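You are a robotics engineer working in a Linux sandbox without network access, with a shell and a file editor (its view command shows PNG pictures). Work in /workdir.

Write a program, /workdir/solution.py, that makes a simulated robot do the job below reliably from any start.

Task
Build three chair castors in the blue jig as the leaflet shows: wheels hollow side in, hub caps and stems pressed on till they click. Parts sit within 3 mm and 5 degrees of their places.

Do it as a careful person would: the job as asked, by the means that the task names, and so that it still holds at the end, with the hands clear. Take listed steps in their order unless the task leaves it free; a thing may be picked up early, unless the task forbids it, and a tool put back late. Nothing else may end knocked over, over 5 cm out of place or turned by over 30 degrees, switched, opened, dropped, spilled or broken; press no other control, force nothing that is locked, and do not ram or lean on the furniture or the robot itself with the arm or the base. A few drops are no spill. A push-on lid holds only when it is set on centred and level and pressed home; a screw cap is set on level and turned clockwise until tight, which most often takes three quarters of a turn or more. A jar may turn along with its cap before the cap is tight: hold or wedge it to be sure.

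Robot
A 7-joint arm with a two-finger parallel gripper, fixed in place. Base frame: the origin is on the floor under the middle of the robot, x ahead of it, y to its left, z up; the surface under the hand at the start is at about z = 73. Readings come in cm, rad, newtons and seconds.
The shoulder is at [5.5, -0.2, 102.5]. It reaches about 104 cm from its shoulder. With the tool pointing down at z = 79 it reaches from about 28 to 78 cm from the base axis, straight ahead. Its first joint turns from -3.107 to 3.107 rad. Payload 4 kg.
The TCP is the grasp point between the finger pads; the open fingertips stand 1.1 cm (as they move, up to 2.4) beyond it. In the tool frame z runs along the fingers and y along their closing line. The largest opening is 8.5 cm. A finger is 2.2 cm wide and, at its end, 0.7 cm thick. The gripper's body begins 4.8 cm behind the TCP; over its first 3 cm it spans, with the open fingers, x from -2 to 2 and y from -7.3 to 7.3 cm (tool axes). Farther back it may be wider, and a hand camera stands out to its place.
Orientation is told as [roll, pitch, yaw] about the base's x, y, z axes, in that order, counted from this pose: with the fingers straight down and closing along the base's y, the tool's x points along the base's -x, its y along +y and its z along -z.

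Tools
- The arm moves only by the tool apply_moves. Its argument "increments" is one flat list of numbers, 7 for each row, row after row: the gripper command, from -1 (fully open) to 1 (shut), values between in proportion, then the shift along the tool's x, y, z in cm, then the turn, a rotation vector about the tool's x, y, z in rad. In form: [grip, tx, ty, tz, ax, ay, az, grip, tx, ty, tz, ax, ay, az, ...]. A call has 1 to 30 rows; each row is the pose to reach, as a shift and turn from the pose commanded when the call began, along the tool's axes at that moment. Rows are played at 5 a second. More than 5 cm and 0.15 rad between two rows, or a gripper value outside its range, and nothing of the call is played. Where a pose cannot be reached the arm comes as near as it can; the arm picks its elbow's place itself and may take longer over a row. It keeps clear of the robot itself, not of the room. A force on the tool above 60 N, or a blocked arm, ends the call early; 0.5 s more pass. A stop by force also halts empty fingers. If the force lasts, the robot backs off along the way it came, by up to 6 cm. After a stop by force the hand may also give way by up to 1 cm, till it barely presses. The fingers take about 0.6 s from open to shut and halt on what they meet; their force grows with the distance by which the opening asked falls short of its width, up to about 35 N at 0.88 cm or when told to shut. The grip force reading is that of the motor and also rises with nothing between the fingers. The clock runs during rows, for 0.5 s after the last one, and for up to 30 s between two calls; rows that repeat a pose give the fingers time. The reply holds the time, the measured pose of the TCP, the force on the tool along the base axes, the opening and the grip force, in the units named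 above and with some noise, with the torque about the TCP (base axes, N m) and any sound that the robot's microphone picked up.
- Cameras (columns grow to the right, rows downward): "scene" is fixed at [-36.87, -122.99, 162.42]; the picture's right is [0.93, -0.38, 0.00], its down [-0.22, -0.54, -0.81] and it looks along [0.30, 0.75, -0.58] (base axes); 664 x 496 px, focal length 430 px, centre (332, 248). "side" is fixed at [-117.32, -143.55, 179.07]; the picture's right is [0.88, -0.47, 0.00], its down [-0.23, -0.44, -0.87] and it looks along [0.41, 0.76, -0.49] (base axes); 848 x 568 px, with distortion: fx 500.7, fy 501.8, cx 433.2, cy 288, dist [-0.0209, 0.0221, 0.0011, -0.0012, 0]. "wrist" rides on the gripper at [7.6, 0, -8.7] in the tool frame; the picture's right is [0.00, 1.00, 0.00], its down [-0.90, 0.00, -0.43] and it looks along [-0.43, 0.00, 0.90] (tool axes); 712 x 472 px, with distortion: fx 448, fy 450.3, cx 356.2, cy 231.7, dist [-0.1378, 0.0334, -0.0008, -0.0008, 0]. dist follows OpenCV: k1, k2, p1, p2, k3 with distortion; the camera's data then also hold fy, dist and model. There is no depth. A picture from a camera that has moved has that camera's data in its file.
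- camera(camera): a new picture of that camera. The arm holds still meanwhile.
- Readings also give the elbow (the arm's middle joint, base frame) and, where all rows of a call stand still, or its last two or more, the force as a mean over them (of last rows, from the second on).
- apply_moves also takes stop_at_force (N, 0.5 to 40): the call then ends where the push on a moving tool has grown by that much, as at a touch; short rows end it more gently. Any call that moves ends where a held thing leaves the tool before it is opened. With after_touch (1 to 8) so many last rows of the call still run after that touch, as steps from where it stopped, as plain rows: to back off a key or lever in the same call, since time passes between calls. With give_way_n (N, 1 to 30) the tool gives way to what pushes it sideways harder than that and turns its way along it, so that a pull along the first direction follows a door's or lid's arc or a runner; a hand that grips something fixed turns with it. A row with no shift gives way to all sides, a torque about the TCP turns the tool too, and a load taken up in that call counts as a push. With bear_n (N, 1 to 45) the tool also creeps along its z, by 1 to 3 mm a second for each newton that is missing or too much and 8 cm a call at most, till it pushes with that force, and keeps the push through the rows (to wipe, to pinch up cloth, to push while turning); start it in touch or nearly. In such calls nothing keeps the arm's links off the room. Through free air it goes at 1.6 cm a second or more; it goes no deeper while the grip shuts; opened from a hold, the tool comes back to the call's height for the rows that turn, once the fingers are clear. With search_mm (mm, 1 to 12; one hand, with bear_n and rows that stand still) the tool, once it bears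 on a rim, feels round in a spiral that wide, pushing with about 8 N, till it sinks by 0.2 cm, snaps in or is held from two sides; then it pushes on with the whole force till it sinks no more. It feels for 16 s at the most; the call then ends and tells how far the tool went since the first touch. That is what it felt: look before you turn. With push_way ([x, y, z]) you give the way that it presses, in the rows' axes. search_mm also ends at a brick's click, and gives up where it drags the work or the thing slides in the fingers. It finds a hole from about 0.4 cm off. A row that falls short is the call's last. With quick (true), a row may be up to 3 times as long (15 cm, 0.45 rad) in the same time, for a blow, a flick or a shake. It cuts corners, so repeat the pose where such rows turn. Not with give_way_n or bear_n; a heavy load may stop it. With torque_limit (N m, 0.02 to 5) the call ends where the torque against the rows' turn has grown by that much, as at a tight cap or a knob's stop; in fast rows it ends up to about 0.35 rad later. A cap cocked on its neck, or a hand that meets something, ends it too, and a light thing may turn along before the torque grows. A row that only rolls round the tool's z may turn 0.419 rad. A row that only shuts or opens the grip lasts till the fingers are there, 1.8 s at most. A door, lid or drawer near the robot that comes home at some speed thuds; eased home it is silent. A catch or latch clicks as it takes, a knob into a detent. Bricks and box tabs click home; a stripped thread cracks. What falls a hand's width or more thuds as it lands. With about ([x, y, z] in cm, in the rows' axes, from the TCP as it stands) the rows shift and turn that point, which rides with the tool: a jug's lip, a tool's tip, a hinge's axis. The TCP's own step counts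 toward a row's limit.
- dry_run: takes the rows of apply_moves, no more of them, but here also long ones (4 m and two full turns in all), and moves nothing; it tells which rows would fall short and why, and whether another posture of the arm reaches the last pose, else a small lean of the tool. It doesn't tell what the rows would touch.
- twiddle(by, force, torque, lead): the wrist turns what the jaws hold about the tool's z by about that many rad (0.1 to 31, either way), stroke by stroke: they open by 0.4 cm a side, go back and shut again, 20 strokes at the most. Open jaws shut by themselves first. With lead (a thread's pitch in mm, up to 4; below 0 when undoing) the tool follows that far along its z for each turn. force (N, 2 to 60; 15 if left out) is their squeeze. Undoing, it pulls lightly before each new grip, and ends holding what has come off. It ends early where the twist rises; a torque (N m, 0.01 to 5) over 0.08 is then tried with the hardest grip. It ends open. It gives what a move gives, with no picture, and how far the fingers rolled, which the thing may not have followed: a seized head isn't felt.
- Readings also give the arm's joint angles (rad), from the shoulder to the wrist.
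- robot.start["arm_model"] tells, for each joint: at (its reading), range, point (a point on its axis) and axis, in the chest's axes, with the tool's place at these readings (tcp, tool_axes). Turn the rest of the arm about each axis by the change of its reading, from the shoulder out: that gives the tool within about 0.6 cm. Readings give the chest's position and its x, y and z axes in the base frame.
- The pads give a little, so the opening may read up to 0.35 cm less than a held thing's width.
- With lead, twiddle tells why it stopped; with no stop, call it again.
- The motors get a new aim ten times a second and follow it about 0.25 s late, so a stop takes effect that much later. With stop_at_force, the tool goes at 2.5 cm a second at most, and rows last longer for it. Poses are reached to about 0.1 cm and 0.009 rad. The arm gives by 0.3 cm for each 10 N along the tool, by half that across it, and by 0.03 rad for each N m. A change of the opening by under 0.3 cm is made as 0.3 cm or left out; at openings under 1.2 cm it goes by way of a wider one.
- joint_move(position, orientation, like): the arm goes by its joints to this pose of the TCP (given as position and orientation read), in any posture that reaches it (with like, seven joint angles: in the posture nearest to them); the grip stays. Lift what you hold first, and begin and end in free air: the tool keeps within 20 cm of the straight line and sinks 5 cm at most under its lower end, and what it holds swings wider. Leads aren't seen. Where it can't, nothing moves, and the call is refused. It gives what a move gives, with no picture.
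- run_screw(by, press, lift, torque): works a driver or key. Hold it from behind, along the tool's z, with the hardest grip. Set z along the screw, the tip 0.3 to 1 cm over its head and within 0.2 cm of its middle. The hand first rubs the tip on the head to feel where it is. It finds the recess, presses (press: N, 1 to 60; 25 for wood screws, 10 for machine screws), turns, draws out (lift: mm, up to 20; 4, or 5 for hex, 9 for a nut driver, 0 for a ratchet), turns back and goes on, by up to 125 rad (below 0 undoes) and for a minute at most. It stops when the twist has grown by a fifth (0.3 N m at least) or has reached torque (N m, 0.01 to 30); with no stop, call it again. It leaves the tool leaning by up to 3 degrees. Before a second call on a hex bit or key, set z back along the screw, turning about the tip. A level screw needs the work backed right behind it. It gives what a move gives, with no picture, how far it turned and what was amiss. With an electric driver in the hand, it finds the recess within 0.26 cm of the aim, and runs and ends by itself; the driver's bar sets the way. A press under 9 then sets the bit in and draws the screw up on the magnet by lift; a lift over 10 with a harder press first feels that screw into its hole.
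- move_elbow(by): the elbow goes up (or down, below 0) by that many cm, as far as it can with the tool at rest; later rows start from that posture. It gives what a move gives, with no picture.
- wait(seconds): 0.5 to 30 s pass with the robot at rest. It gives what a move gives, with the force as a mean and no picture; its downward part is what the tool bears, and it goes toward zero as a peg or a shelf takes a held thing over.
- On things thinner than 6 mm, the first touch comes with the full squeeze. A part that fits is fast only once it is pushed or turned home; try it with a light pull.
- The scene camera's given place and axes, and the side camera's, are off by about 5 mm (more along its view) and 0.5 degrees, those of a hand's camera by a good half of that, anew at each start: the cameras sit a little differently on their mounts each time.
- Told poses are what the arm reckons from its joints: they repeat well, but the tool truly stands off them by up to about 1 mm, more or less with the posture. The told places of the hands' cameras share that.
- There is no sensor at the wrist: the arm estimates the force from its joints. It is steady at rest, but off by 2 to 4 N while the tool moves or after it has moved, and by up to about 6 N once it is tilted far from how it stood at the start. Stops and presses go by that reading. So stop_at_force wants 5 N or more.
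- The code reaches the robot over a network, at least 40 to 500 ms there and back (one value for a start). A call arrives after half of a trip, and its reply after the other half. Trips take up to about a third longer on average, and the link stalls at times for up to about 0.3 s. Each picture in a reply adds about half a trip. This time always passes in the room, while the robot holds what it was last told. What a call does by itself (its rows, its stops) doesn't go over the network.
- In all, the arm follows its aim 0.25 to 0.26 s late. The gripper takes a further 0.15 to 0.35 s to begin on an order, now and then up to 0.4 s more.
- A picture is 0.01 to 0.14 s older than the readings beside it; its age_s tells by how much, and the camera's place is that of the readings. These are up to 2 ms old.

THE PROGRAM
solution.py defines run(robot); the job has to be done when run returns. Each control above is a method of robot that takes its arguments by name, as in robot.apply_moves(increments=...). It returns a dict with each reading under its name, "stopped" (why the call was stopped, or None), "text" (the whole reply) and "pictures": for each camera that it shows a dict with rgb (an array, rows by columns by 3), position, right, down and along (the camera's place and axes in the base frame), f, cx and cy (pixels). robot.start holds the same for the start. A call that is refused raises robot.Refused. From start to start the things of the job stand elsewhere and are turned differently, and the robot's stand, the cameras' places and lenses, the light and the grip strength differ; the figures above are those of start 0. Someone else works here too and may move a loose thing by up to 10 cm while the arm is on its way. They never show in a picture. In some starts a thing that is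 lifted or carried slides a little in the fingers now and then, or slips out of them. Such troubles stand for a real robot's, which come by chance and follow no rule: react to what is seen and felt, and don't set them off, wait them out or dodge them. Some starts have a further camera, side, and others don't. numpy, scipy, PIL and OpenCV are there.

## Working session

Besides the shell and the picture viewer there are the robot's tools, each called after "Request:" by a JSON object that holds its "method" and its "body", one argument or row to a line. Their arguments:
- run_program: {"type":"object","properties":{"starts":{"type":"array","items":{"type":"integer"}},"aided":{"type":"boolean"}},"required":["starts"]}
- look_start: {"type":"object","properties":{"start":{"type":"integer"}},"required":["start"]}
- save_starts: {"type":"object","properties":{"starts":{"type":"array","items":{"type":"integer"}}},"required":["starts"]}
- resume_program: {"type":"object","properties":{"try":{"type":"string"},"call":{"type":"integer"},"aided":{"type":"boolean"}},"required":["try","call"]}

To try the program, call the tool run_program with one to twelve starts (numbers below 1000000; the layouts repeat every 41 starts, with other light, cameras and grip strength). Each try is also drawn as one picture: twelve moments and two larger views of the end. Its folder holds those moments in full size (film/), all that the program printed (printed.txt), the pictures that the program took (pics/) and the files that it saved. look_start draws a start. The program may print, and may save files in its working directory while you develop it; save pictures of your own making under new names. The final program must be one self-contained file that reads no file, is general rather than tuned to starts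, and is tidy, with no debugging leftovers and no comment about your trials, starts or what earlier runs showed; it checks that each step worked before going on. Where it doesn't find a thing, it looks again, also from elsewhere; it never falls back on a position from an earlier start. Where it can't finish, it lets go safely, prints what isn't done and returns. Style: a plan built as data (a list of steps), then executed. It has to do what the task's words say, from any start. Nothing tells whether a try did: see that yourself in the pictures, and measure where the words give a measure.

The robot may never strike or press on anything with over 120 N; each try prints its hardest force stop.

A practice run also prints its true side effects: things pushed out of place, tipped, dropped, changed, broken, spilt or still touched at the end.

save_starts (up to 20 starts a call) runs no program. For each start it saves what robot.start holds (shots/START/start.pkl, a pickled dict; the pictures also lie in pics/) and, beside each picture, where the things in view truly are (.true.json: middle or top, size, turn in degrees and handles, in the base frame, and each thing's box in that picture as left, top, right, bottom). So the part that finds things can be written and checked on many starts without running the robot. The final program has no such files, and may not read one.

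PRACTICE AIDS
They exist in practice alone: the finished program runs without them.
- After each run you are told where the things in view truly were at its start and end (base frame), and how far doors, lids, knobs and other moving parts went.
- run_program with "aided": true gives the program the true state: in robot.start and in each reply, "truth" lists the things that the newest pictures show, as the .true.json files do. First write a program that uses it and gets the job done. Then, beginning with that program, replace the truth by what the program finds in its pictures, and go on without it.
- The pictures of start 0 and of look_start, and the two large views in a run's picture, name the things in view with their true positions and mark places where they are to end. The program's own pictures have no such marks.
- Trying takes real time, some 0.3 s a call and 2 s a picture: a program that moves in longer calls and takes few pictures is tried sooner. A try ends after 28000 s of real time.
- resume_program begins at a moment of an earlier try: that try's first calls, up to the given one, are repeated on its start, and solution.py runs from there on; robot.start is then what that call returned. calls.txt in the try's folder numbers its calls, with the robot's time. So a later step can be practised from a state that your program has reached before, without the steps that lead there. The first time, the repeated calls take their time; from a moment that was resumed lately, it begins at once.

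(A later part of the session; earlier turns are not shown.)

```bash
cd /workdir; cat src/30_vision.py src/40_find.py
```

```text
# ------------------------------------------------------------------ vision

CAMERA_ON_TOOL = Pose(np.array([7.635, 0.0, -8.81]),
                      np.array([[0, -0.9026, -0.4305], [1, 0, 0], [0, -0.4305, 0.9026]]))
NO_MOUNT_ERROR = Pose(np.zeros(3), np.eye(3))
DIRECTIONS = 8


class View:
    """A picture and where it was taken from."""

    def __init__(self, picture, mount=NO_MOUNT_ERROR, opening=None):
        self.rgb = np.ascontiguousarray(picture["rgb"])
        self.focal = np.array([picture["f"], picture.get("fy", picture["f"])])
        self.centre = np.array([picture["cx"], picture["cy"]])
        self.lens = np.array(picture.get("dist", np.zeros(5)), float)
        u, _, v = np.linalg.svd(np.stack([picture[axis] for axis in ("right", "down", "along")], 1))
        self.told = Pose(np.array(picture["position"], float), u @ v)
        self.mount = mount
        self.tool = self.told @ CAMERA_ON_TOOL.inverse()
        self.fingers = [] if opening is None else [Thing(finger_solids(opening, 0.08), self.tool)]
        self.tones = cv2.GaussianBlur(16 * np.sqrt(self.rgb.astype(np.float32)), (0, 0), 0.6)

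    @property
    def camera(self):
        return self.told @ self.mount

    def project(self, seen):
        """Pixels of points given in the camera's axes; far off for those outside its view."""
        depth = np.maximum(seen[..., 2], 1e-3)
        x, y = seen[..., 0] / depth, seen[..., 1] / depth
        k1, k2, p1, p2, k3 = self.lens
        r2 = np.minimum(x * x + y * y, 2.0)
        radial = 1 + r2 * (k1 + r2 * (k2 + r2 * k3))
        bent = np.stack([x * radial + 2 * p1 * x * y + p2 * (r2 + 2 * x * x),
                         y * radial + p1 * (r2 + 2 * y * y) + 2 * p2 * x * y], -1)
        return np.where(r2[..., None] < 2.0, self.centre + self.focal * bent, -1e3)

    def pixels(self, points):
        return self.project(self.camera.inverse()(points))

    def inside(self, pixels, border=4):
        return ((pixels > border) & (pixels < np.array(self.rgb.shape[1::-1]) - 1 - border)).all(-1)

    def shows(self, points, things=()):
        return self.inside(self.pixels(points)) & ~hidden(points, self.camera.at, [*self.fingers, *things])

    def colours(self, points):
        """The colours at a grid or a row of points."""
        pixels = self.pixels(points).astype(np.float32)
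        grid = pixels if pixels.ndim == 3 else pixels[None]
        found = cv2.remap(self.rgb, grid[..., 0], grid[..., 1], cv2.INTER_LINEAR)
        return found.reshape(points.shape).astype(np.float32) + 4

    @cached_property
    def edge_maps(self):
        """For each of some directions across an edge, how surely one runs near each pixel."""
        dx, dy = (cv2.Sobel(self.tones, cv2.CV_32F, *order, scale=1 / 8) for order in ((1, 0), (0, 1)))
        xx, xy, yy = (cv2.GaussianBlur((a * b).sum(2), (0, 0), 0.8) for a, b in ((dx, dx), (dx, dy), (dy, dy)))
        maps = []
        for angle in np.arange(DIRECTIONS) * PI / DIRECTIONS:
            excess = np.sqrt(np.maximum((xx - yy) * np.cos(2 * angle) + 2 * xy * np.sin(2 * angle), 0))
            maps.append(cv2.dilate((excess / (excess + 8)).astype(np.float32), np.ones((2, 2))))
        return np.array(maps)

    def nearest_edges(self, pixels, normals, reach):
        """For each pixel, the offset along its normal to the likeliest edge, and that edge's contrast."""
        steps = np.arange(-reach - 1.5, reach + 1.6, 0.5)
        across = pixels[:, None] + steps[None, :, None] * normals[:, None]
        profile = 0
        for aside in (-1.5, 0, 1.5):
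            spots = (across + aside * (normals[:, ::-1] * [-1, 1])[:, None]).astype(np.float32)
            profile = profile + cv2.remap(self.tones, spots[..., 0], spots[..., 1], cv2.INTER_CUBIC,
                                          borderMode=cv2.BORDER_REPLICATE) / 3
        slope = np.linalg.norm(profile[:, 2:] - profile[:, :-2], axis=2)
        before, here, after, steps = slope[:, :-2], slope[:, 1:-1], slope[:, 2:], steps[2:-2]
        peaks = here * ((here > before) & (here >= after))
        best = np.arange(len(pixels)), (peaks * np.exp(-0.5 * (steps / (0.6 * reach)) ** 2)).argmax(1)
        bend = np.minimum(before[best] - 2 * here[best] + after[best], -1e-6)
        return steps[best[1]] + np.clip(0.25 * (before[best] - after[best]) / bend, -0.3, 0.3), peaks[best]


# A model in a picture: place(x) is its pose in the base frame and camera(x)
# the camera's, for the unknowns x; the things in front may hide some of it.
Sighting = namedtuple("Sighting", "view model place camera in_front")
Fit = namedtuple("Fit", "pose support shown")


def visible_edges(sighting, x):
    """The model's edge points in view, with their pixels and normals, and their share of those that face it."""
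    view, model, place, camera, in_front = sighting
    pose, camera = place(x), camera(x)
    eye = pose.inverse()(camera.at)
    points, tangents = join(shape.edges(eye) for shape in model if shape.drawn)
    facing = ~hidden(points, eye, [Thing(model, NO_MOUNT_ERROR)])
    seen = camera.inverse() @ pose
    pixels = view.project(seen(points))
    along = view.project(seen(points + 0.01 * tangents)) - pixels
    length = np.linalg.norm(along, axis=1)
    keep = facing & view.inside(pixels) & (length > 0.03) & ~hidden(pose(points), camera.at, in_front)
    normals = along[keep, ::-1] * [-1, 1] / length[keep, None]
    return points[keep], pixels[keep], normals, keep.sum() / max(facing.sum(), 1)


def fit_edges(sightings, spread, reaches):
    """Moves the unknowns, each expected within its spread of zero, until the models' edges lie on the pictures'.

    Returns them, the share of the edge points that the pictures bear out, and the share that is in view.
    """
    spread = np.asarray(spread, float)
    free = np.flatnonzero(spread)
    x = np.zeros(len(spread))
    for reach in reaches:
        misses, slopes, weights, shown = [], [], [], []
        for sighting in sightings:
            points, pixels, normals, share = visible_edges(sighting, x)
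            shown.append(share)
            if len(points) < 8:
                continue
            offsets, contrast = sighting.view.nearest_edges(pixels, normals, reach)
            moved = [sighting.view.project((sighting.camera(y).inverse() @ sighting.place(y))(points))
                     for y in x + 1e-4 * np.eye(len(x))[free]]
            slopes.append(np.stack([((p - pixels) * normals).sum(1) / 1e-4 for p in moved], 1))
            misses.append(-offsets)
            weights.append(np.clip((contrast - 4) / 12, 0, 1))
        if not misses:
            return x, 0.0, 0.0
        miss, slope, weight = map(np.concatenate, (misses, slopes, weights))
        stiffness, step = 1 / spread[free] ** 2, np.zeros(len(free))
        for sharpness in (1, 1, 1, 2, 2, 2):
            trust = weight / (1 + ((miss + slope @ step) / (0.25 * reach)) ** 2) ** sharpness
            step = -np.linalg.solve(slope.T @ (trust[:, None] * slope) + np.diag(stiffness),
                                    slope.T @ (trust * miss) + stiffness * x[free])
        x[free] += step
    support = np.mean((np.abs(miss + slope @ step) < 1.0) * np.minimum(3 * weight, 1))
    return x, float(support), float(np.mean(shown))


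ON_TABLE = (0.5, 0.5, 0, 0, 0, 0)
TURNING_ON_TABLE = (0.5, 0.5, 0, 0, 0, 0.2)


def locate(views, model, guess, spread, reaches=(4, 3, 2, 2), in_front=()):
    """The model's pose near the guess; spread is for shifts along and turns about the guess's own axes."""
    def place(x):
        return guess @ NO_MOUNT_ERROR.nudged(x)

    sightings = [Sighting(view, model, place, lambda x, view=view: view.camera, [*view.fingers, *in_front])
                 for view in views]
    x, support, shown = fit_edges(sightings, spread, reaches)
    return Fit(place(x), support, shown)


def edge_scores(view, model, pose, shifts, in_front=()):
    """How well the picture shows the model's edges at a pose, for each of some shifts."""
    sighting = Sighting(view, model, lambda x: pose, lambda x: view.camera, [*view.fingers, *in_front])
    points, _, normals, shown = visible_edges(sighting, None)
    if shown < 0.4:
        return np.zeros(len(shifts))
    some = slice(None, None, 1 + len(points) // 150)
    direction = np.round(np.arctan2(normals[some, 1], normals[some, 0]) * DIRECTIONS / PI).astype(int)
    pixels = np.round(view.pixels(pose(points[some]) + shifts[:, None])).astype(int)
    pixels = np.clip(pixels, 0, np.array(view.rgb.shape[1::-1]) - 1)
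    return view.edge_maps[direction % DIRECTIONS, pixels[..., 1], pixels[..., 0]].mean(1)


def level_shifts(within, step=0.1):
    steps = np.arange(-round(within / step), round(within / step) + 1) * step
    return np.array([(x, y, 0) for x in steps for y in steps])


def search(view, model, guesses, shifts, in_front=()):
    """Of the guesses, each moved by each of the shifts, the pose whose edges the picture shows best."""
    scores = np.array([edge_scores(view, model, guess, shifts, in_front) for guess in guesses])
    guess, shift = np.unravel_index(scores.argmax(), scores.shape)
    return guesses[guess].shifted(shifts[shift])


def calibrate(views, jig):
    """How the hand camera sits on its mount, and the jig's pose, from views of the jig past the open fingers."""
    def mount(x):
        return NO_MOUNT_ERROR.nudged(x[:6])

    def place(x):
        return jig.nudged(x[6:])

    sightings = []
    for view in views:
        def camera(x, view=view):
            return view.told @ mount(x)

        sightings += [Sighting(view, JIG, place, camera, view.fingers),
                      Sighting(view, pad_outline(), lambda x, view=view: view.tool, camera, [])]
    spread = (0.3, 0.3, 0.3, 0.01, 0.01, 0.01, 1, 1, 1, 0, 0, 0.05)
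    x, support, _ = fit_edges(sightings, spread, (24, 18, 14, 10, 6, 4, 3, 2))
    return mount(x), place(x), support


# ----------------------------------------------------------------- finding

class Map:
    """A level square of the room, cut into cells."""

    def __init__(self, middle, half, cell):
        self.middle, self.half, self.cell = np.array(middle, float), half, cell
        steps = np.arange(-half, half, cell)
        x, y = np.meshgrid(steps, steps)
        self.points = self.middle + np.stack([x, y, 0 * x], -1)

    def place(self, column, row):
        return self.middle + [column * self.cell - self.half, row * self.cell - self.half, 0]

    def read(self, values, points):
        cells = np.round((points[..., :2] - self.middle[:2] + self.half) / self.cell).astype(int)
        cells = np.clip(cells, 0, len(values) - 1)
        return values[cells[..., 1], cells[..., 0]]

    def disc(self, radius):
        size = 2 * int(round(radius / self.cell)) + 1
        return cv2.getStructuringElement(cv2.MORPH_ELLIPSE, (size, size))


def patches(mask, least):
    """The connected patches of a mask with at least so many cells, each as rows of (column, row)."""
    count, labels, stats, _ = cv2.connectedComponentsWithStats(mask.astype(np.uint8))
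    return [np.argwhere(labels == n)[:, ::-1].astype(np.float32)
            for n in range(1, count) if stats[n, cv2.CC_STAT_AREA] >= least]


def jig_guesses(view, height):
    """Poses for the jig from blue patches, each with how badly the patch's size fits."""
    area = Map((0, 0, height), 90, 0.3)
    red, green, blue = cv2.split(view.colours(area.points) + 4)
    guesses = []
    for cells in patches((blue > 1.3 * red) & (blue > 1.07 * green), 40 / area.cell ** 2):
        middle, (width, length), angle = cv2.minAreaRect(cells)
        if width > length:
            width, length, angle = length, width, angle + 90
        misfit = abs(width * area.cell - 9.3) + abs(length * area.cell - 26)
        plate = Pose.level(area.place(*middle), np.radians(angle))
        if plate.axes[:, 0] @ plate.at < 0:
            plate = Pose.level(plate.at, plate.yaw + PI)
        guesses.append((misfit, plate))
    return guesses


def fit_jig(view, plate):
    """The jig's best fit to a blue patch, which may lie either way round."""
    fits = [locate([view], JIG, plate @ Pose.level((0, 0, 0), flip) @ Pose.level((1.0, 0.5, 0)),
                   (1, 1, 1, 0, 0, 0.1), (16, 12, 8, 5, 3, 2)) for flip in (0, PI)]
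    return max(fits, key=lambda fit: fit.support)
```

```bash
cd /workdir; cat src/45_scan.py src/50_hand.py src/55_bench.py
```

```text
GOOD_SUPPORT = 0.55


class Scan:
    """What one picture of the hand camera shows on the table."""

    def __init__(self, view, table, table_colour, known=()):
        self.view, self.table, self.known = view, table, list(known)
        ahead = view.camera.axes[:, 2]
        distance = (table - view.camera.at[2]) / min(ahead[2], -0.5)
        self.area = Map((*(view.camera.at + distance * ahead)[:2], table + 1.0), 0.9 * distance, 0.15)
        points = self.area.points
        tint = np.log(cv2.GaussianBlur(view.colours(points), (0, 0), 1.0) / table_colour).astype(np.float32)
        red, green, blue = cv2.split(tint)
        self.light, self.blue, self.green = tint.mean(2), blue - red, green - (red + blue) / 2
        coarse = points[::4, ::4]
        shown = view.shows(coarse.reshape(-1, 3)).reshape(coarse.shape[:2])
        self.shown = cv2.resize(shown.astype(np.float32), points.shape[:2]) > 0.99
        self.is_green = self.shown & (self.green > 0.17) & (self.green > -0.45 * self.blue - 0.08)
        self.is_wood = self.shown & (self.blue < -0.14) & (self.green < 0.13)
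        self.is_grey = self.shown & (self.blue < 0.55) & ~self.is_green & (
            ((self.blue > 0.11) & (self.light < 0.0)) | (self.light < -1.0))
        self.is_bare = self.shown & (np.abs(self.blue) < 0.09) & (np.abs(self.green) < 0.05) & (
            np.abs(self.light + 0.2) < 0.6)

    def on_table(self, point, yaw=0.0):
        return Pose.level((point[0], point[1], self.table), yaw)

    def fit(self, model, guesses, within, spread):
        guess = search(self.view, model, guesses, level_shifts(within), self.known)
        fit = locate([self.view], model, guess, spread, in_front=self.known)
        return fit if fit.shown > 0.75 else fit._replace(support=0.0)

    def cast(self, points):
        """Where the camera's rays through the points meet the level of the masks."""
        eye = self.view.camera.at
        return eye + (points - eye) * (eye[2] - self.area.middle[2]) / np.maximum(eye[2] - points[..., 2:], 0.1)

    def behind(self, mask, points):
        return self.area.read(np.pad(mask[1:-1, 1:-1], 1), self.cast(points))

    def share(self, mask, points):
        return float(self.area.read(mask, points).mean())

    def round_spots(self, mask, least, most):
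        """The middles of the discs that fit into a mask, with radii between least and most."""
        room = cv2.distanceTransform(mask.astype(np.uint8), cv2.DIST_L2, 5) * self.area.cell
        room = cv2.GaussianBlur(room, (0, 0), 1.5)
        tops = (room >= cv2.dilate(room, self.area.disc(least))) & (room > least) & (room < most)
        return [self.area.place(*cells.mean(0)) for cells in patches(tops, 1)]

    def closed(self, mask, radius):
        return cv2.morphologyEx(mask.astype(np.uint8), cv2.MORPH_CLOSE, self.area.disc(radius))

    def grey_part(self, spot):
        options = [(kind, self.fit(kind.model, [self.on_table(spot)], 0.8, ON_TABLE))
                   for kind in (LOWER_WHEEL, UPPER_WHEEL)]
        hollow = self.fit(WHEEL_HOLLOW_UP[1:2], [options[0][1].pose], 0, (0.01, 0.01, 0, 0, 0, 0))
        del options[hollow.support > 0.6]
        block = np.array([(x, y, 0) for x in np.arange(-5, -3, 0.4) for y in np.arange(-2.7, -1, 0.4)])
        yaws = [yaw for yaw in np.arange(-PI, PI, 0.05)
                if self.share(self.is_grey, self.on_table(spot, yaw)(block)) > 0.5]
        if yaws:
            hub = search(self.view, BODY[:3], [self.on_table(spot)], level_shifts(1.0), self.known)
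            guesses = [self.on_table(hub.at, yaw) for yaw in yaws]
            options.append((CASTOR_BODY, self.fit(BODY, guesses, 0.1, TURNING_ON_TABLE)))
        kind, fit = max(options, key=lambda option: option[1].support)
        return Part(kind, fit.pose, fit.support)

    def green_part(self, spot):
        eye = self.view.camera.at
        options = []
        for kind, height in ((AXLE_PIN, 0.3), (HUB_CAP, 0.5)):
            foot = eye + (spot - eye) * (eye[2] - self.table - height) / (eye[2] - spot[2])
            options.append((kind, self.fit(kind.model, [self.on_table(foot)], 0.4, ON_TABLE)))
        pin = self.cast(options[0][1].pose([(0, 0, z) for z in np.arange(0.7, 2.0, 0.1)]))
        pin = pin[np.linalg.norm(pin - spot, axis=1) < 0.7]
        kind, fit = options[len(pin) > 0 and self.share(self.is_green, pin) > 0.7]
        return Part(kind, fit.pose, fit.support)

    def parts(self, expected=()):
        """The parts at the coloured spots, and where some are expected."""
        found = []
        for mask, closing, radii, identify, kinds in (
                (self.is_grey, 0.4, (1.7, 3.6), self.grey_part, (LOWER_WHEEL, UPPER_WHEEL, CASTOR_BODY)),
                (self.is_green, 0.6, (0.65, 1.6), self.green_part, (AXLE_PIN, HUB_CAP))):
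            spots = self.round_spots(self.closed(mask, closing), *radii)
            hints = [self.cast(part.pose((0, 0, 0.4 * radii[0]))) for part in expected if part.kind in kinds]
            spots += [hint for hint in hints if all(gap(hint, spot) > 0.7 for spot in spots)]
            found += map(identify, spots)
        return [part for part in found if part.support > GOOD_SUPPORT]

    def tray(self):
        for cells in patches(self.closed(self.is_wood, 0.6), 40 / self.area.cell ** 2):
            middle, (width, length), angle = cv2.minAreaRect(cells)
            if width > length:
                width, length, angle = length, width, angle + 90
            if abs(width * self.area.cell - 6.2) + abs(length * self.area.cell - 13) < 2:
                guesses = [self.on_table(self.area.place(*middle), np.radians(angle) + flip) for flip in (0, PI)]
                fit = self.fit(TRAY, guesses, 0.6, TURNING_ON_TABLE)
                if fit.support > GOOD_SUPPORT:
                    return fit.pose
        return None

    def stems(self, tray):
        found = []
        for slot in TRAY_SLOTS:
            fit = locate([self.view], STEM, tray @ Pose.level(slot), (0.1, 0.05, 0, 0, 0, 0.02),
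                         in_front=[Thing(TRAY, tray)])
            if fit.shown > 0.5 and fit.support > GOOD_SUPPORT:
                found.append(Part(CASTOR_STEM, fit.pose, fit.support))
        return found


# -------------------------------------------------------------------- hand

class Mishap(Exception):
    """Something went wrong that another try may mend."""


class Unfinished(Exception):
    """The job cannot go on."""


WRIST_LENGTH = 31.0
ARM_SPAN = (24.0, 72.0)
MOST_TWIST = 2.75
ROW_TURN = 0.13
TOUCH = 7.0


class Hand:
    """The arm's tool. Every move is reckoned from the pose that was read last."""

    def __init__(self, robot):
        self.robot, self.grip, self.mount, self.heard = robot, -1.0, NO_MOUNT_ERROR, ""
        start = robot.start
        chest = Pose(np.array(start["chest position"]), np.array(start["chest axes"]).T)
        joints = chest(start["arm_model"]["point"])
        self.shoulder = np.array([*joints[0, :2], joints[1, 2]])
        self.note(start)

    def note(self, reply):
        self.reply, self.opening = reply, reply["gripper_width"]
        self.heard += str(reply.get("heard", ""))
        axes = Rotation.from_euler("xyz", reply["orientation"]).as_matrix() @ FINGERS_DOWN
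        self.pose = Pose(np.array(reply["position"], float), axes)
        return reply["stopped"]

    def look(self):
        reply = self.robot.camera(camera="wrist")
        self.heard += str(reply.get("heard", ""))
        view = View(reply["pictures"]["wrist"], self.mount, self.opening)
        self.pose = view.tool
        return view

    def twist(self, pose):
        """About how far the last joint is turned at a pose."""
        return wrap(heading(pose) + PI - bearing(pose((0, 0, -WRIST_LENGTH)) - self.shoulder))

    def stretch(self, pose):
        """How far the wrist would be beyond the arm's reach (or, below zero, too near)."""
        span = np.linalg.norm(pose((0, 0, -WRIST_LENGTH)) - self.shoulder)
        return span - np.clip(span, *ARM_SPAN)

    def reaches(self, pose):
        return self.stretch(pose) == 0 and abs(self.twist(pose)) < MOST_TWIST

    def within_reach(self, pose):
        outward = (pose.at - self.shoulder) * [1, 1, 0] / gap(pose.at, self.shoulder)
        for _ in range(8):
            pose = pose.shifted(-1.1 * self.stretch(pose) * outward)
        return pose

    def viewpoint(self, target, height, yaw):
        """A pose in reach from which the camera, that high above the target, looks at it toward about that yaw."""
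        for _ in range(3):
            ahead = turn(yaw * UP)[:, 0]
            camera = target + height * (UP - 0.35 * ahead)
            pose = self.within_reach(hand_down(camera - hand_down((0, 0, 0), yaw)(CAMERA_ON_TOOL.at), yaw))
            twist = self.twist(pose)
            yaw += np.clip(twist, -MOST_TWIST, MOST_TWIST) - twist
        return pose

    def play(self, poses, **options):
        """Goes through the poses, one in each row. Tells why it stopped early, or None."""
        for first in range(0, len(poses), 22):
            inward = self.pose.inverse()
            rows = [(self.grip, *inward(pose.at), *turn_between(self.pose.axes, pose.axes))
                    for pose in poses[first:first + 22]]
            if self.note(self.robot.apply_moves(increments=np.ravel(rows).tolist(), **options)):
                return self.reply["stopped"]
        return None

    def line(self, start, goal, pace):
        shift, spin = goal.at - start.at, turn_between(start.axes, goal.axes)
        count = int(max(np.linalg.norm(shift) / pace, np.linalg.norm(spin) / ROW_TURN)) + 1
        return [Pose(start.at + share * shift, start.axes @ turn(share * spin))
                for share in np.arange(1, count + 1) / count]

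    def move(self, goal, pace=2.5, **options):
        return self.play(self.line(self.pose, goal, pace), **options)

    def travel(self, goal, height):
        """Goes to a pose by way of at least that height, turning the way that the last joint allows."""
        def course(pose, twist):
            lean = turn_between(hand_down(pose.at, heading(pose)).axes, pose.axes)
            facing = twist + wrap(heading(pose) - bearing(pose.at - self.shoulder) - twist - PI) + PI
            return np.array([*pose.at[:2], max(pose.at[2], height), facing, *lean])

        def pose_on(course):
            return self.within_reach(hand_down(course[:3], course[3] + bearing(course[:3] - self.shoulder), course[4:]))

        first, last = course(self.pose, self.reply["joint angles"][6]), course(goal, self.twist(goal))
        poses = self.line(self.pose, pose_on(first), 2.5)
        count = int(max(np.linalg.norm((last - first)[:3]) / 3.0, np.linalg.norm((last - first)[3:]) / 0.11)) + 1
        for share in np.arange(1, count + 1) / count:
            poses += self.line(poses[-1], pose_on(first + share * (last - first)), 4.0)
        stopped = self.play(poses + self.line(poses[-1], goal, 2.0))
        if stopped or np.linalg.norm(self.pose.at - goal.at) > 1.0:
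            raise Mishap(f"the hand did not get there ({stopped})")

    def feel(self, *legs):
        """Goes slowly along legs, each a goal and a pace. Tells whether it touched something."""
        poses = [self.pose]
        for goal, pace in legs:
            poses += self.line(poses[-1], goal, pace)
        return self.play(poses[1:], stop_at_force=TOUCH) is not None

    def aim_fingers(self, width):
        self.grip = float(np.clip(1 - 2 * width / FULL_OPENING, -1, 1))

    def open_to(self, width):
        self.aim_fingers(width)
        self.play([self.pose] * 2)

    @property
    def holding(self):
        return self.grip == 1 and self.opening > 0.3

    @property
    def force(self):
        return np.array(self.reply["wrist_force"])
# ------------------------------------------------------------------- bench

TABLE_GUESS = 73.0
CLUTTER_LEVELS = (1.0, 6.0)
PART_CORE = [(x, y, 0.3) for x in (-0.5, 0, 0.5) for y in (-0.5, 0, 0.5)]

# Where the camera looks (in the jig's axes), from how high, and toward which side.
JIG_VIEWS = [((0, 0), 23, side * PI / 2) for side in (1, 2, 3, 0)]
TABLE_VIEWS = [((x, y), 30, PI / 2) for x, y in ((8, -27), (10, -6), (8, 20), (-4, 22), (-6, -22))]
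MORE_VIEWS = [(spot, height, side) for height, side in ((26, PI), (26, -PI / 2), (34, 0))
              for spot in ((-9, -30), (-9, -14), (-9, 10), (-9, 25), (10, 25), (16, 8), (16, -10), (10, -28))]


class Bench:
    """What is known of the table: the jig, the tray, the loose parts and the room between them."""

    def __init__(self, hand):
        self.hand = hand
        self.jig, overview = self.find_jig()
        self.tray, self.loose, self.built = None, [], []
        views = [overview] + [self.look_at(*where) for where in JIG_VIEWS + TABLE_VIEWS]
        hand.mount, self.jig, support = calibrate(views, self.jig)
        if support < 0.4:
            raise Unfinished("the jig could not be measured")
        for view in views:
            view.mount = hand.mount
        around = [(x, y, -PLATE) for x in range(-9, 9) for y in range(-18, 18) if not (-7 < x < 5 and abs(y) < 15)]
        self.table_colour = np.median(overview.colours(self.jig(around)), 0)
        self.area = Map(self.jig((5, 0, -PLATE)), 55, 0.5)
        self.unseen = np.ones((len(CLUTTER_LEVELS), *self.area.points.shape[:2]), bool)
        for view in views:
            self.take_in(view)
        self.look_for({kind: len(STATIONS) for kind in KINDS})

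    @property
    def table(self):
        return self.jig.at[2] - PLATE

    def find_jig(self):
        """Looks from above at the blue patches of the first pictures, then all round the hand."""
        hand, height = self.hand, TABLE_GUESS + PLATE
        guesses = [guess for picture in hand.robot.start["pictures"].values()
                   for guess in jig_guesses(View(picture), height)]
        places = [plate.at for _, plate in sorted(guesses, key=lambda guess: guess[0])[:3]]
        places += [np.array([*hand.pose.at[:2], height]) + 15 * turn(n * PI / 2 * UP)[0] for n in range(4)]
        for _ in range(10):
            if not places:
                break
            place = places.pop(0)
            pose = hand.viewpoint(place, 38, bearing(place - hand.shoulder) + PI)
            hand.travel(pose, pose.at[2])
            view = hand.look()
            for misfit, plate in sorted(jig_guesses(view, height), key=lambda guess: guess[0])[:1]:
                fit = fit_jig(view, plate)
                if fit.support > 0.4 and fit.shown > 0.8:
                    return fit.pose, view
                if gap(plate.at, place) > 5:
                    places.insert(0, plate.at)
        raise Unfinished("the jig was not found")

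    def look_at(self, spot, height, side):
        pose = self.hand.viewpoint(self.jig((*spot, -PLATE)), height, self.jig.yaw + side)
        self.hand.travel(pose, pose.at[2])
        return self.hand.look()

    def look_for(self, wanted):
        """Looks from more places, the nearest first, until so many parts of each kind are known."""
        left = list(MORE_VIEWS)
        while left and any(len(self.all_of(kind)) < count for kind, count in wanted.items()):
            where = min((where for where in left if where[1:] == left[0][1:]),
                        key=lambda where: gap(self.jig((*where[0], 0)), self.hand.pose.at))
            left.remove(where)
            self.take_in(self.look_at(*where))

    def all_of(self, kind):
        return [part for part in self.loose if part.kind is kind]

    def assembly(self):
        return [Thing(JIG, self.jig), *(Thing(step.kind.model, step.seat(self.jig)) for step in self.built)]

    def things(self, but=None):
        trays = [] if self.tray is None else [Thing(TRAY, self.tray)]
        return self.assembly() + trays + [part.thing for part in self.loose if part is not but]

    def take_in(self, view, doubted=None):
        """Adds what a picture shows. Forgets parts where it shows the bare table, and the doubted one."""
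        scan = Scan(view, self.table, self.table_colour, self.assembly())
        tray = scan.tray()
        self.tray = self.tray if tray is None else tray
        found = scan.parts([doubted] if doubted else []) + ([] if self.tray is None else scan.stems(self.tray))
        self.loose = [part for part in self.loose
                      if part is not doubted and not scan.behind(scan.is_bare, part.pose(PART_CORE)).all()]
        for part in found:
            twins = [other for other in self.loose if gap(other.pose.at, part.pose.at) < 1.5]
            if all(part.support > twin.support for twin in twins):
                self.loose = [other for other in self.loose if other not in twins] + [part]
        for unseen, level in zip(self.unseen, CLUTTER_LEVELS):
            unseen &= ~scan.behind(scan.is_bare, self.area.points + level * UP)

    def clutter_distances(self):
        """For each level, how far each place is from space that is neither seen to be free nor a known thing's."""
        known = np.zeros(self.unseen.shape[1:], bool)
        for thing in self.things():
            near = np.linalg.norm(self.area.points - thing.pose.at, axis=2) < 17
            known[near] |= distances(self.area.points[near] + 0.5 * UP, [thing]) < 1.0
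        layers = []
        for unseen in self.unseen:
            clutter = cv2.morphologyEx((unseen & ~known).astype(np.uint8), cv2.MORPH_OPEN, self.area.disc(0.5))
            outside, inside = (cv2.distanceTransform(mask, cv2.DIST_L2, 5) for mask in (1 - clutter, clutter))
            layers.append((outside - inside) * self.area.cell)
        return layers
```

```bash
cd /workdir; cat src/60_pick.py src/70_fit.py src/80_plan.py; cat devhead.py e5.py build.py dev.py lg.sh
```

```text
# ----------------------------------------------------------------- picking

CARRY_HEIGHT = 8.0
CLEAR_HEIGHT = 19.0
FINGER_PLAY = 0.5
LEANS = np.radians([0, 8, -8, 16, -16, 24, -24])
ALL_ROUND = np.arange(-PI, PI, PI / 12)

Grasp = namedtuple("Grasp", "cost part grip on_part")
Held = namedtuple("Held", "kind grip pose source")


def tool_on(grip, yaw, lean):
    """The tool's pose in the part's axes."""
    tips = hand_down(np.array(grip.tips) + 0.65 * abs(np.sin(lean)) * UP, yaw, (0, lean, 0))
    return Pose(tips((0, 0, -fingertip(grip.width))), tips.axes)


class Room:
    """Judges tool poses by the room that the hand has there."""

    def __init__(self, bench):
        self.bench, self.hand, self.clutter = bench, bench.hand, bench.clutter_distances()

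    def strain(self, tool, rise):
        """What a pose costs the arm, if it reaches it and the one above it."""
        if not (self.hand.reaches(tool) and self.hand.reaches(tool.shifted(rise * UP))):
            return np.inf
        return 1.5 * (PI - tool.lean) + 0.1 * abs(self.hand.twist(tool))

    def crowding(self, tool, grip, but=None):
        points = tool(hand_points(grip.width + 2 * FINGER_PLAY))
        height = points[:, 2] - self.bench.table
        low, high = (self.bench.area.read(layer, points) for layer in self.clutter)
        unknown = np.where(height > CLUTTER_LEVELS[1] - 1, high, low).min()
        near = [thing for thing in self.bench.things(but) if gap(thing.pose.at, tool.at) < 28]
        known = distances(points[height < CARRY_HEIGHT], near).min(initial=np.inf)
        return 4 * max(0, 0.8 - known) ** 2 + 30 * max(0, 0.1 - known) + 0.3 * max(0, 1.0 - unknown)

    def cheapest(self, options):
        """Of (cost, tool, grip, part left out, payload), the cost with crowding and the payload of the best."""
        best = np.inf, None
        for cost, tool, grip, but, payload in sorted(options, key=lambda option: option[0]):
            if cost >= best[0]:
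                break
            best = min(best, (cost + self.crowding(tool, grip, but), payload), key=lambda option: option[0])
        return best

    def deliveries(self, step, grip, in_hand):
        """The tool poses that put a held part on its seat, as options."""
        seat = step.seat(self.bench.jig)
        spins = [0.0]
        if step.kind.round:
            spins = ALL_ROUND + seat.yaw - heading(seat @ in_hand.inverse())
        tools = [seat @ Pose.level((0, 0, 0), spin) @ in_hand.inverse() for spin in spins]
        rise = self.bench.table + CARRY_HEIGHT - seat.at[2]
        return [(self.strain(tool, rise), tool, grip, None, tool) for tool in tools]

    def best_grasp(self, step, parts):
        options = []
        for grip in step.kind.grips:
            for lean in LEANS:
                onward = None
                for yaw in ALL_ROUND if grip.yaw is None else (grip.yaw, grip.yaw + PI):
                    on_part = tool_on(grip, yaw, lean)
                    if onward is None or not step.kind.round:
                        onward = min(option[0] for option in self.deliveries(step, grip, on_part.inverse()))
                    for part in parts:
                        tool = part.pose @ on_part
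                        cost = grip.cost + onward + self.strain(tool, self.bench.table + CARRY_HEIGHT - part.pose.at[2])
                        options.append((cost, tool, grip, part, (part, grip, on_part)))
        cost, choice = self.cheapest(options)
        if choice is None:
            raise Unfinished(f"no {step.kind.name} was found within reach")
        return Grasp(cost, *choice)


def lifted(bench, tool, opening, height=CARRY_HEIGHT):
    """The pose above a tool pose with the fingertips at a height over the table."""
    tips = tool((0, 0, fingertip(opening)))
    return tool.shifted((bench.table + height - tips[2]) * UP)


def approach(bench, step):
    """Brings the open hand over a part that a close look bears out, and tells how to take it."""
    hand, seen = bench.hand, None
    for _ in range(8):
        bench.look_for({step.kind: 1})
        grasp = Room(bench).best_grasp(step, [seen] if seen else bench.all_of(step.kind))
        opening = grasp.grip.width + 2 * FINGER_PLAY
        above = lifted(bench, grasp.part.pose @ grasp.on_part, opening)
        if seen and gap(above.at, hand.pose.at) < 1 and np.linalg.norm(turn_between(above.axes, hand.pose.axes)) < 0.3:
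            return grasp
        hand.aim_fingers(opening)
        short = gap(hand.pose.at, bench.jig.at) < 15 or gap(hand.pose.at, above.at) < 12
        hand.travel(above, above.at[2] + (0 if short else CLEAR_HEIGHT - CARRY_HEIGHT))
        bench.take_in(hand.look(), doubted=grasp.part)
        near = [part for part in bench.all_of(step.kind) if gap(part.pose.at, grasp.part.pose.at) < 1.5]
        seen = near[0] if near else None
        log("above", step, round(grasp.cost, 2), grasp.grip.width, round(np.degrees(PI - above.lean)), seen and (seen.pose.at - grasp.part.pose.at, round(seen.support, 2)))
    raise Mishap("no part stayed where it was seen")


def pick(bench, step):
    hand, kind = bench.hand, step.kind
    _, part, grip, on_part = approach(bench, step)
    tool = part.pose @ on_part
    if hand.feel((tool.shifted((hand.pose.at[2] - tool.at[2] - 0.7) * UP), 1.0), (tool.shifted(UP), 0.5), (tool, 0.25)):
        if hand.pose.at[2] > tool.at[2] + 0.25:
            raise Mishap("the fingers met something on the way down")
    fit = locate([hand.look()], kind.model, part.pose, ON_TABLE if kind.round else TURNING_ON_TABLE,
                 in_front=bench.things(but=part))
    log("down", fit.pose.at - part.pose.at, round(fit.support, 2), hand.pose.at - tool.at)
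    if fit.support < 0.4 or gap(fit.pose(grip.tips), part.pose(grip.tips)) > 0.3:
        raise Mishap("the part is no longer between the fingers")
    in_hand = on_part.inverse()
    offset = hand.pose.inverse()(fit.pose(grip.tips)) - in_hand(grip.tips)
    hand.open_to(0)
    log("shut", hand.opening, offset)
    if abs(hand.opening - grip.width) > 0.4:
        raise Mishap("the fingers did not close on the part")
    bench.loose.remove(part)
    return Held(kind, grip, in_hand.shifted(offset * [1, 0, 1]), fit.pose)
# ----------------------------------------------------------------- fitting

HOVER = 0.7
ENTRY_TRIES = [(0.0, 0.0)] * 2 + [(radius * np.cos(angle), radius * np.sin(angle))
                                  for radius in (0.12, 0.24) for angle in np.arange(6) * PI / 3]
CRADLE_DEPTH = 0.86


def locate_held(view, held):
    """The held part's pose in the tool's axes: where it was, unless it is seen to have slid."""
    model, before = held.kind.model, view.tool @ held.pose
    pivot = before(held.grip.tips) - 0.5 * view.tool.axes[:, 2]

    def slid(pose, x):
        pads = Pose(pivot, view.tool.axes)
        return pads @ NO_MOUNT_ERROR.nudged(x) @ pads.inverse() @ pose

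    def fit(guess, spread, reaches):
        sighting = Sighting(view, model, lambda x: slid(guess, x), lambda x: view.camera, view.fingers)
        x, support, shown = fit_edges([sighting], spread, reaches)
        return Fit(view.tool.inverse() @ slid(guess, x), support, shown)

    spin = 0.05 * (held.kind is CASTOR_BODY)
    firm = fit(before, (0.05, 0.05, 0.03, 0.003, 0.005, spin), (4, 3, 2, 2))
    tilts = [slid(before, np.array([0, 0, 0, 0, tilt, 0])) for tilt in np.arange(-0.4, 0.41, 0.05)]
    shifts = np.array([(x, 0, z) for x in np.arange(-1, 1.01, 0.08) for z in np.arange(-0.2, 1.3, 0.15)])
    loose = fit(search(view, model, tilts, shifts @ view.tool.axes.T), (0.3, 0.05, 0.3, 0.01, 0.1, spin), (6, 4, 3, 2, 2))
    log("held", *[f"{f.pose(held.grip.tips) - held.pose(held.grip.tips)} {Rotation.from_matrix(f.pose.axes @ held.pose.axes.T).as_rotvec()} {f.support:.2f} |" for f in (firm, loose)])
    return loose if loose.support > firm.support + 0.08 else firm


class Fitting:
    """A held part on the way to its seat."""

    def __init__(self, bench, step, held):
        self.bench, self.hand, self.step, self.held = bench, bench.hand, step, held
        self.kind, self.seat = step.kind, step.seat(bench.jig)
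        self.way = bench.jig.axes @ step.kind.way
        self.tool = None

    def short_by(self, distance):
        return self.tool.shifted(-distance * self.way)

    def left(self):
        return float((self.tool.at - self.hand.pose.at) @ self.way)

    def bring(self):
        room = Room(self.bench)
        _, self.tool = room.cheapest(room.deliveries(self.step, self.held.grip, self.held.pose))
        if self.tool is None:
            raise Mishap("the seat is out of reach with this grip")
        height = self.tool.at[2] + self.bench.table + CARRY_HEIGHT - self.seat.at[2]
        self.hand.travel(self.short_by(self.kind.entry + HOVER), height)

    def aim(self):
        """Measures the part in the hand and the jig in one picture, and the tool's pose at the seat from them."""
        view = self.hand.look()
        if not self.hand.holding:
            raise Mishap("the part slipped out")
        fit = locate_held(view, self.held)
        jig = locate([view], JIG, self.bench.jig, (0.1, 0.1, 0.03, 0, 0, 0.002),
                     in_front=[Thing(self.kind.model, view.tool @ fit.pose), *self.bench.assembly()[1:]])
        log("jig", jig.pose.at - self.bench.jig.at, round(jig.support, 2), round(jig.shown, 2))
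        if fit.support < 0.35:
            raise Mishap("the part cannot be made out in the hand")
        self.held, self.seat = self.held._replace(pose=fit.pose), self.step.seat(jig.pose)
        upright = self.seat @ fit.pose.inverse()
        spin = wrap(heading(self.tool) - heading(upright)) if self.kind.round else 0.0
        self.tool = self.seat @ Pose.level((0, 0, 0), spin) @ fit.pose.inverse()

    def enter(self):
        """Starts the part on its mate, trying round the aim where it meets the rim."""
        hand, entry = self.hand, self.kind.entry
        across = np.cross(self.way, self.seat.axes[:, 1]), self.seat.axes[:, 1]
        for count, offset in enumerate(ENTRY_TRIES):
            if count < 2:
                self.aim()
                aimed = self.tool
            self.tool = aimed.shifted(np.dot(offset, across))
            touched = hand.feel((self.short_by(entry + 0.3), 0.4), (self.short_by(max(entry - 0.7, -0.2)), 0.12))
            log("enter", count, touched, hand.pose.at - self.short_by(entry).at, hand.force)
            if not hand.holding:
                raise Mishap("the part slipped out")
            if self.left() < entry - 0.28:
                return
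            hand.move(self.short_by(entry + HOVER))
        raise Mishap("the part does not go on")

    def lower(self, to):
        """Goes on until the part is that far from its seat, or touches."""
        if self.left() > to + 0.15:
            self.hand.feel((self.short_by(min(to + 0.7, self.left())), 0.4), (self.short_by(to), 0.12))
        log("lower", self.hand.pose.at - self.tool.at, self.hand.force)

    def press_home(self):
        """Pushes harder and harder until it clicks, then takes the load off."""
        hand, start, rest = self.hand, self.hand.pose.at, self.hand.force
        for pushes in range(1, 14):
            if "snap" in hand.heard or "click" in hand.heard or (rest - hand.force) @ self.way > 32 or self.left() < -0.6:
                break
            hand.move(hand.pose.shifted(0.2 * self.way))
        log("press", pushes, hand.heard, hand.pose.at - self.tool.at, hand.force)
        hand.move(hand.pose.shifted(min(0, (hand.pose.at - start) @ self.way - 0.2 * (pushes - 1)) * self.way))
        if not ("snap" in hand.heard or "click" in hand.heard):
            raise Mishap("no click was heard")

    def let_go(self):
        hand = self.hand
        hand.open_to(hand.opening + 2 * FINGER_PLAY)
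        hand.move(lifted(self.bench, hand.pose, hand.opening, CARRY_HEIGHT + 0.5))

    def inspect(self):
        """The part's pose against its seat, as seen from above, or None."""
        view = self.hand.look()
        others = [thing for thing in self.bench.assembly() if self.kind is not AXLE_PIN or thing.model is not JIG]
        guesses = [self.seat.shifted(-back * self.way) for back in (0, 0.3, 0.6)]
        fit = max((locate([view], self.kind.model, guess, (0.1, 0.1, 0.2, 0.03, 0.03, 0.05 * (not self.kind.round)),
                          in_front=others) for guess in guesses), key=lambda fit: fit.support)
        off = self.seat.inverse() @ fit.pose
        log("after", off.at, turn_between(np.eye(3), off.axes), round(fit.support, 2), round(fit.shown, 2))
        return off if fit.support > 0.45 else None


def set_down(fitting):
    fitting.enter()
    fitting.lower(-0.3)
    fitting.let_go()


def set_in_cradle(fitting):
    fitting.enter()
    fitting.lower(CRADLE_DEPTH + 0.3)
    fitting.aim()
    fitting.hand.feel((fitting.short_by(CRADLE_DEPTH + 0.15), 0.3), (fitting.short_by(CRADLE_DEPTH - 0.2), 0.1))
    fitting.let_go()


def press_on(fitting):
    fitting.hand.heard = ""
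    fitting.enter()
    fitting.lower(0.1)
    fitting.press_home()
    fitting.let_go()
# -------------------------------------------------------------------- plan

LEAFLET = [(AXLE_PIN, set_down), (LOWER_WHEEL, set_down), (CASTOR_BODY, set_in_cradle),
           (UPPER_WHEEL, set_down), (HUB_CAP, press_on), (CASTOR_STEM, press_on)]
PLAN = [Step(kind, station, action) for kind, action in LEAFLET for station in range(len(STATIONS))]
TRIES = 4


def carry_out(bench, step):
    hand = bench.hand
    for _ in range(TRIES):
        try:
            fitting = Fitting(bench, step, pick(bench, step))
            fitting.bring()
            step.action(fitting)
            fitting.inspect()
            bench.built.append(step)
            return
        except Mishap as mishap:
            print(f"{step}: {mishap}")
            log("MISHAP", mishap)
            hand.look()
            if hand.holding:
                raise Unfinished("still holding")
            hand.move(lifted(bench, hand.pose, hand.opening))
            hand.open_to(FULL_OPENING)
            here = bench.jig.inverse()(hand.pose.at)[:2]
            for side in (PI, PI / 2):
                bench.take_in(bench.look_at(here, 26, side))
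    raise Unfinished(f"the {step} failed")


def run(robot):
    hand = Hand(robot)
    try:
        bench = Bench(hand)
        for step in PLAN:
            carry_out(bench, step)
    except Unfinished as reason:
        print("Not done:", reason)
# ---- development hooks
import pickle as _pk, time as _time, sys as _sys, base64 as _b64, zlib as _zl
np.set_printoptions(precision=3,suppress=True,linewidth=170)
_N=[0]
class Spy:
    def __init__(s,r): s.r=r; s.start=r.start; s.Refused=r.Refused
    def __getattr__(s,k):
        f=getattr(s.r,k)
        def g(**kw):
            out=f(**kw); _N[0]+=1
            if k=='camera': _pk.dump(out['pictures'],open(f'c{_N[0]:03d}.pkl','wb'))
            elif k=='dry_run': pass
            else:
                extra={a:b for a,b in out.items() if a not in ('stopped','text','time','position','orientation','wrist_force','mean force','wrist_torque','gripper_width','grasp_force','joint angles','elbow',"joints allow a turn about the tool's z of",'chest position','chest axes','pictures')}
                open('log.txt','a').write(f"#{_N[0]} {k} t={out['time']} { {a:b for a,b in kw.items() if a!='increments'} } p={out['position']} o={out['orientation']} f={out['wrist_force']} w={out['gripper_width']} g={out['grasp_force']} {(out['stopped'] or '')[:45]} {extra or ''}\n")
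                if (out['stopped'] and 'by as much as was asked' not in out['text']) or (extra and extra!={'heard':'snap'}): open('log.txt','a').write('   TEXT '+' | '.join(l for l in out['text'].splitlines() if l.split(':')[0] not in ('time','position','orientation','wrist_force','wrist_torque','gripper_width','grasp_force','joint angles','elbow','chest position','chest axes',"joints allow a turn about the tool's z of"))+'\n')
            return out
        return g
def log(*a): print(f'#{_N[0]}',*a,file=open('log.txt','a'))
def plain(o):
    if isinstance(o,Pose): return ('Pose',o.at,o.axes)
    if isinstance(o,Part): return ('Part',o.kind.name,plain(o.pose),o.support)
    if isinstance(o,Step): return ('Step',o.kind.name,o.station)
    if isinstance(o,Map): return ('Map',o.middle,o.half,o.cell)
    if isinstance(o,list): return [plain(x) for x in o]
    return o
def unplain(o):
    if isinstance(o,tuple) and o and isinstance(o[0],str):
        if o[0]=='Pose': return Pose(o[1],o[2])
        if o[0]=='Part': return Part({k.name:k for k in KINDS}[o[1]],unplain(o[2]),o[3])
        if o[0]=='Step': return next(s for s in PLAN if (s.kind.name,s.station)==o[1:])
        if o[0]=='Map': return Map(*o[1:])
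    if isinstance(o,list): return [unplain(x) for x in o]
    return o
def save_state(b,name=None):
    d={k:plain(v) for k,v in b.__dict__.items() if k!='hand'}; d['_mount']=plain(b.hand.mount); d['_grip']=b.hand.grip; d['_N']=_N[0]
    _pk.dump(d,open(f'state{name or "%03d"%_N[0]}.pkl','wb'))
def load_state(hand,path):
    d=_pk.load(open(path,'rb')); b=Bench.__new__(Bench); b.hand=hand
    hand.mount=unplain(d.pop('_mount')); hand.grip=d.pop('_grip'); _N[0]=d.pop('_N')
    b.__dict__.update({k:unplain(v) for k,v in d.items()}); return b
_carry=carry_out
def carry_out(b,step):
    save_state(b); _carry(b,step)
_run=run
def run(robot):
    t=_time.process_time(); _run(Spy(robot)); print('cpu',round(_time.process_time()-t))
"""build.py [footer ...]: solution.py = src/*.py + dev footers"""
import sys,glob
src='\n\n'.join(open(f).read().rstrip('\n')+'\n' for f in sorted(glob.glob('src/*.py')))
for f in sys.argv[1:]: src+='\n\n'+open(f).read()
open('solution.py','w').write(src); compile(src,'solution.py','exec'); print(len(src.splitlines()),'lines')
import glob,pickle,numpy as np,cv2,mont
def lib(upto='99'):
    g={}; src=''.join(open(f).read() for f in sorted(glob.glob('src/*.py')) if f[4:6]<=upto); 
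    import types,sys; m=types.ModuleType('sol'); sys.modules['sol']=m; exec(compile(src,'sol','exec'),m.__dict__); return m
def pic(f): return pickle.load(open(f,'rb'))['pictures']['wrist']
def draw(S,v,things,maxw=600,pad=25,focus=None,extra=()):
    uvs=[]
    for k,(model,pose) in enumerate(things):
        s=S.Sighting(v,model,lambda x:pose,lambda x:v.camera,[*v.fingers,*extra,*[t for j,t in enumerate(things) if j!=k]])
        uvs.append(S.visible_edges(s,None)[1])
    f=np.vstack(uvs if focus is None else [uvs[i] for i in focus]) if uvs else np.zeros((0,2))
    if len(f)==0 or pad>500: lo,hi=np.array([0,0]),np.array([712,472])
    else: lo=np.maximum(f.min(0)-pad,0).astype(int); hi=np.minimum(f.max(0)+pad,[712,472]).astype(int)
    sc=min(maxw/(hi[0]-lo[0]),maxw*0.8/(hi[1]-lo[1]))
    im=(255*np.clip(v.rgb[lo[1]:hi[1],lo[0]:hi[0],::-1]/230.,0,1)**0.65).astype(np.uint8)
    im=cv2.resize(im,None,fx=sc,fy=sc,interpolation=cv2.INTER_CUBIC)
    for k,uv in enumerate(uvs):
        for q in np.round((uv-lo+.5)*sc-.5).astype(int):
            if 0<=q[0]<im.shape[1] and 0<=q[1]<im.shape[0]: im[q[1]:q[1]+2,q[0]:q[0]+1]=[(0,0,255),(0,255,255),(255,0,255),(255,255,0)][k%4]
    return im
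np.set_printoptions(precision=3,suppress=True,linewidth=170)
def devlib():
    S=lib(); exec(open('devhead.py').read(),S.__dict__); return S
class FakeHand: pass
def state(S,path):
    import pickle
    st=pickle.load(open('shots/0/start.pkl','rb'))
    class R: start=st
    return S.load_state(S.Hand(R),path)
def cpic(f): return pickle.load(open(f,'rb'))['wrist']
def topdown(S,b,views,half=44,cell=0.16):
    g=np.arange(-half,half,cell); X,Y=np.meshgrid(g[::-1],g[::-1][int(8/cell):-int(20/cell)]+5,indexing='xy')
    P=b.jig(np.stack([Y,X,0*X-0.7],-1)); im=np.zeros(P.shape,np.float32); best=np.full(P.shape[:2],9.)
    for v in views:
        d=v.camera.at-P; ang=np.arccos(d[...,2]/np.linalg.norm(d,axis=2)); ok=v.shows(P.reshape(-1,3)).reshape(P.shape[:2])&(ang<best)
        im[ok]=v.colours(P)[ok]; best[ok]=ang[ok]
    im=(255*np.clip(im[...,::-1]/230,0,1)**.7).astype(np.uint8).copy()
    def px(p):
        q=b.jig.inverse()(p); return int((X[0,0]-q[1])/cell),int((Y[0,0]-q[0])/cell)
    return im,P,px
def sheet(d,nums,cols=3,scale=0.75,crop=None,out='v/a.png',gamma=.65):
    ims=[]
    for n in nums:
        im=cpic(f'runs/{d}/c{n:03d}.pkl')['rgb']; im=(255*np.clip(im[...,::-1]/230.,0,1)**gamma).astype(np.uint8)
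        ims.append(im if crop is None else im[crop[1]:crop[3],crop[0]:crop[2]])
    mont.mont(ims,out,cols,scale,labels=list(nums))
#!/bin/bash
# lg.sh start [pattern] : short log of the newest try of a start
d=$(ls -d /workdir/runs/*_start$1 | tail -1); echo $d; grep -v ' apply_moves ' $d/log.txt | grep -E "${2:-.}" | sed -E 's/ +/ /g; s/array//g; s/([ \[-])0\./\1./g' | cut -c1-190
```

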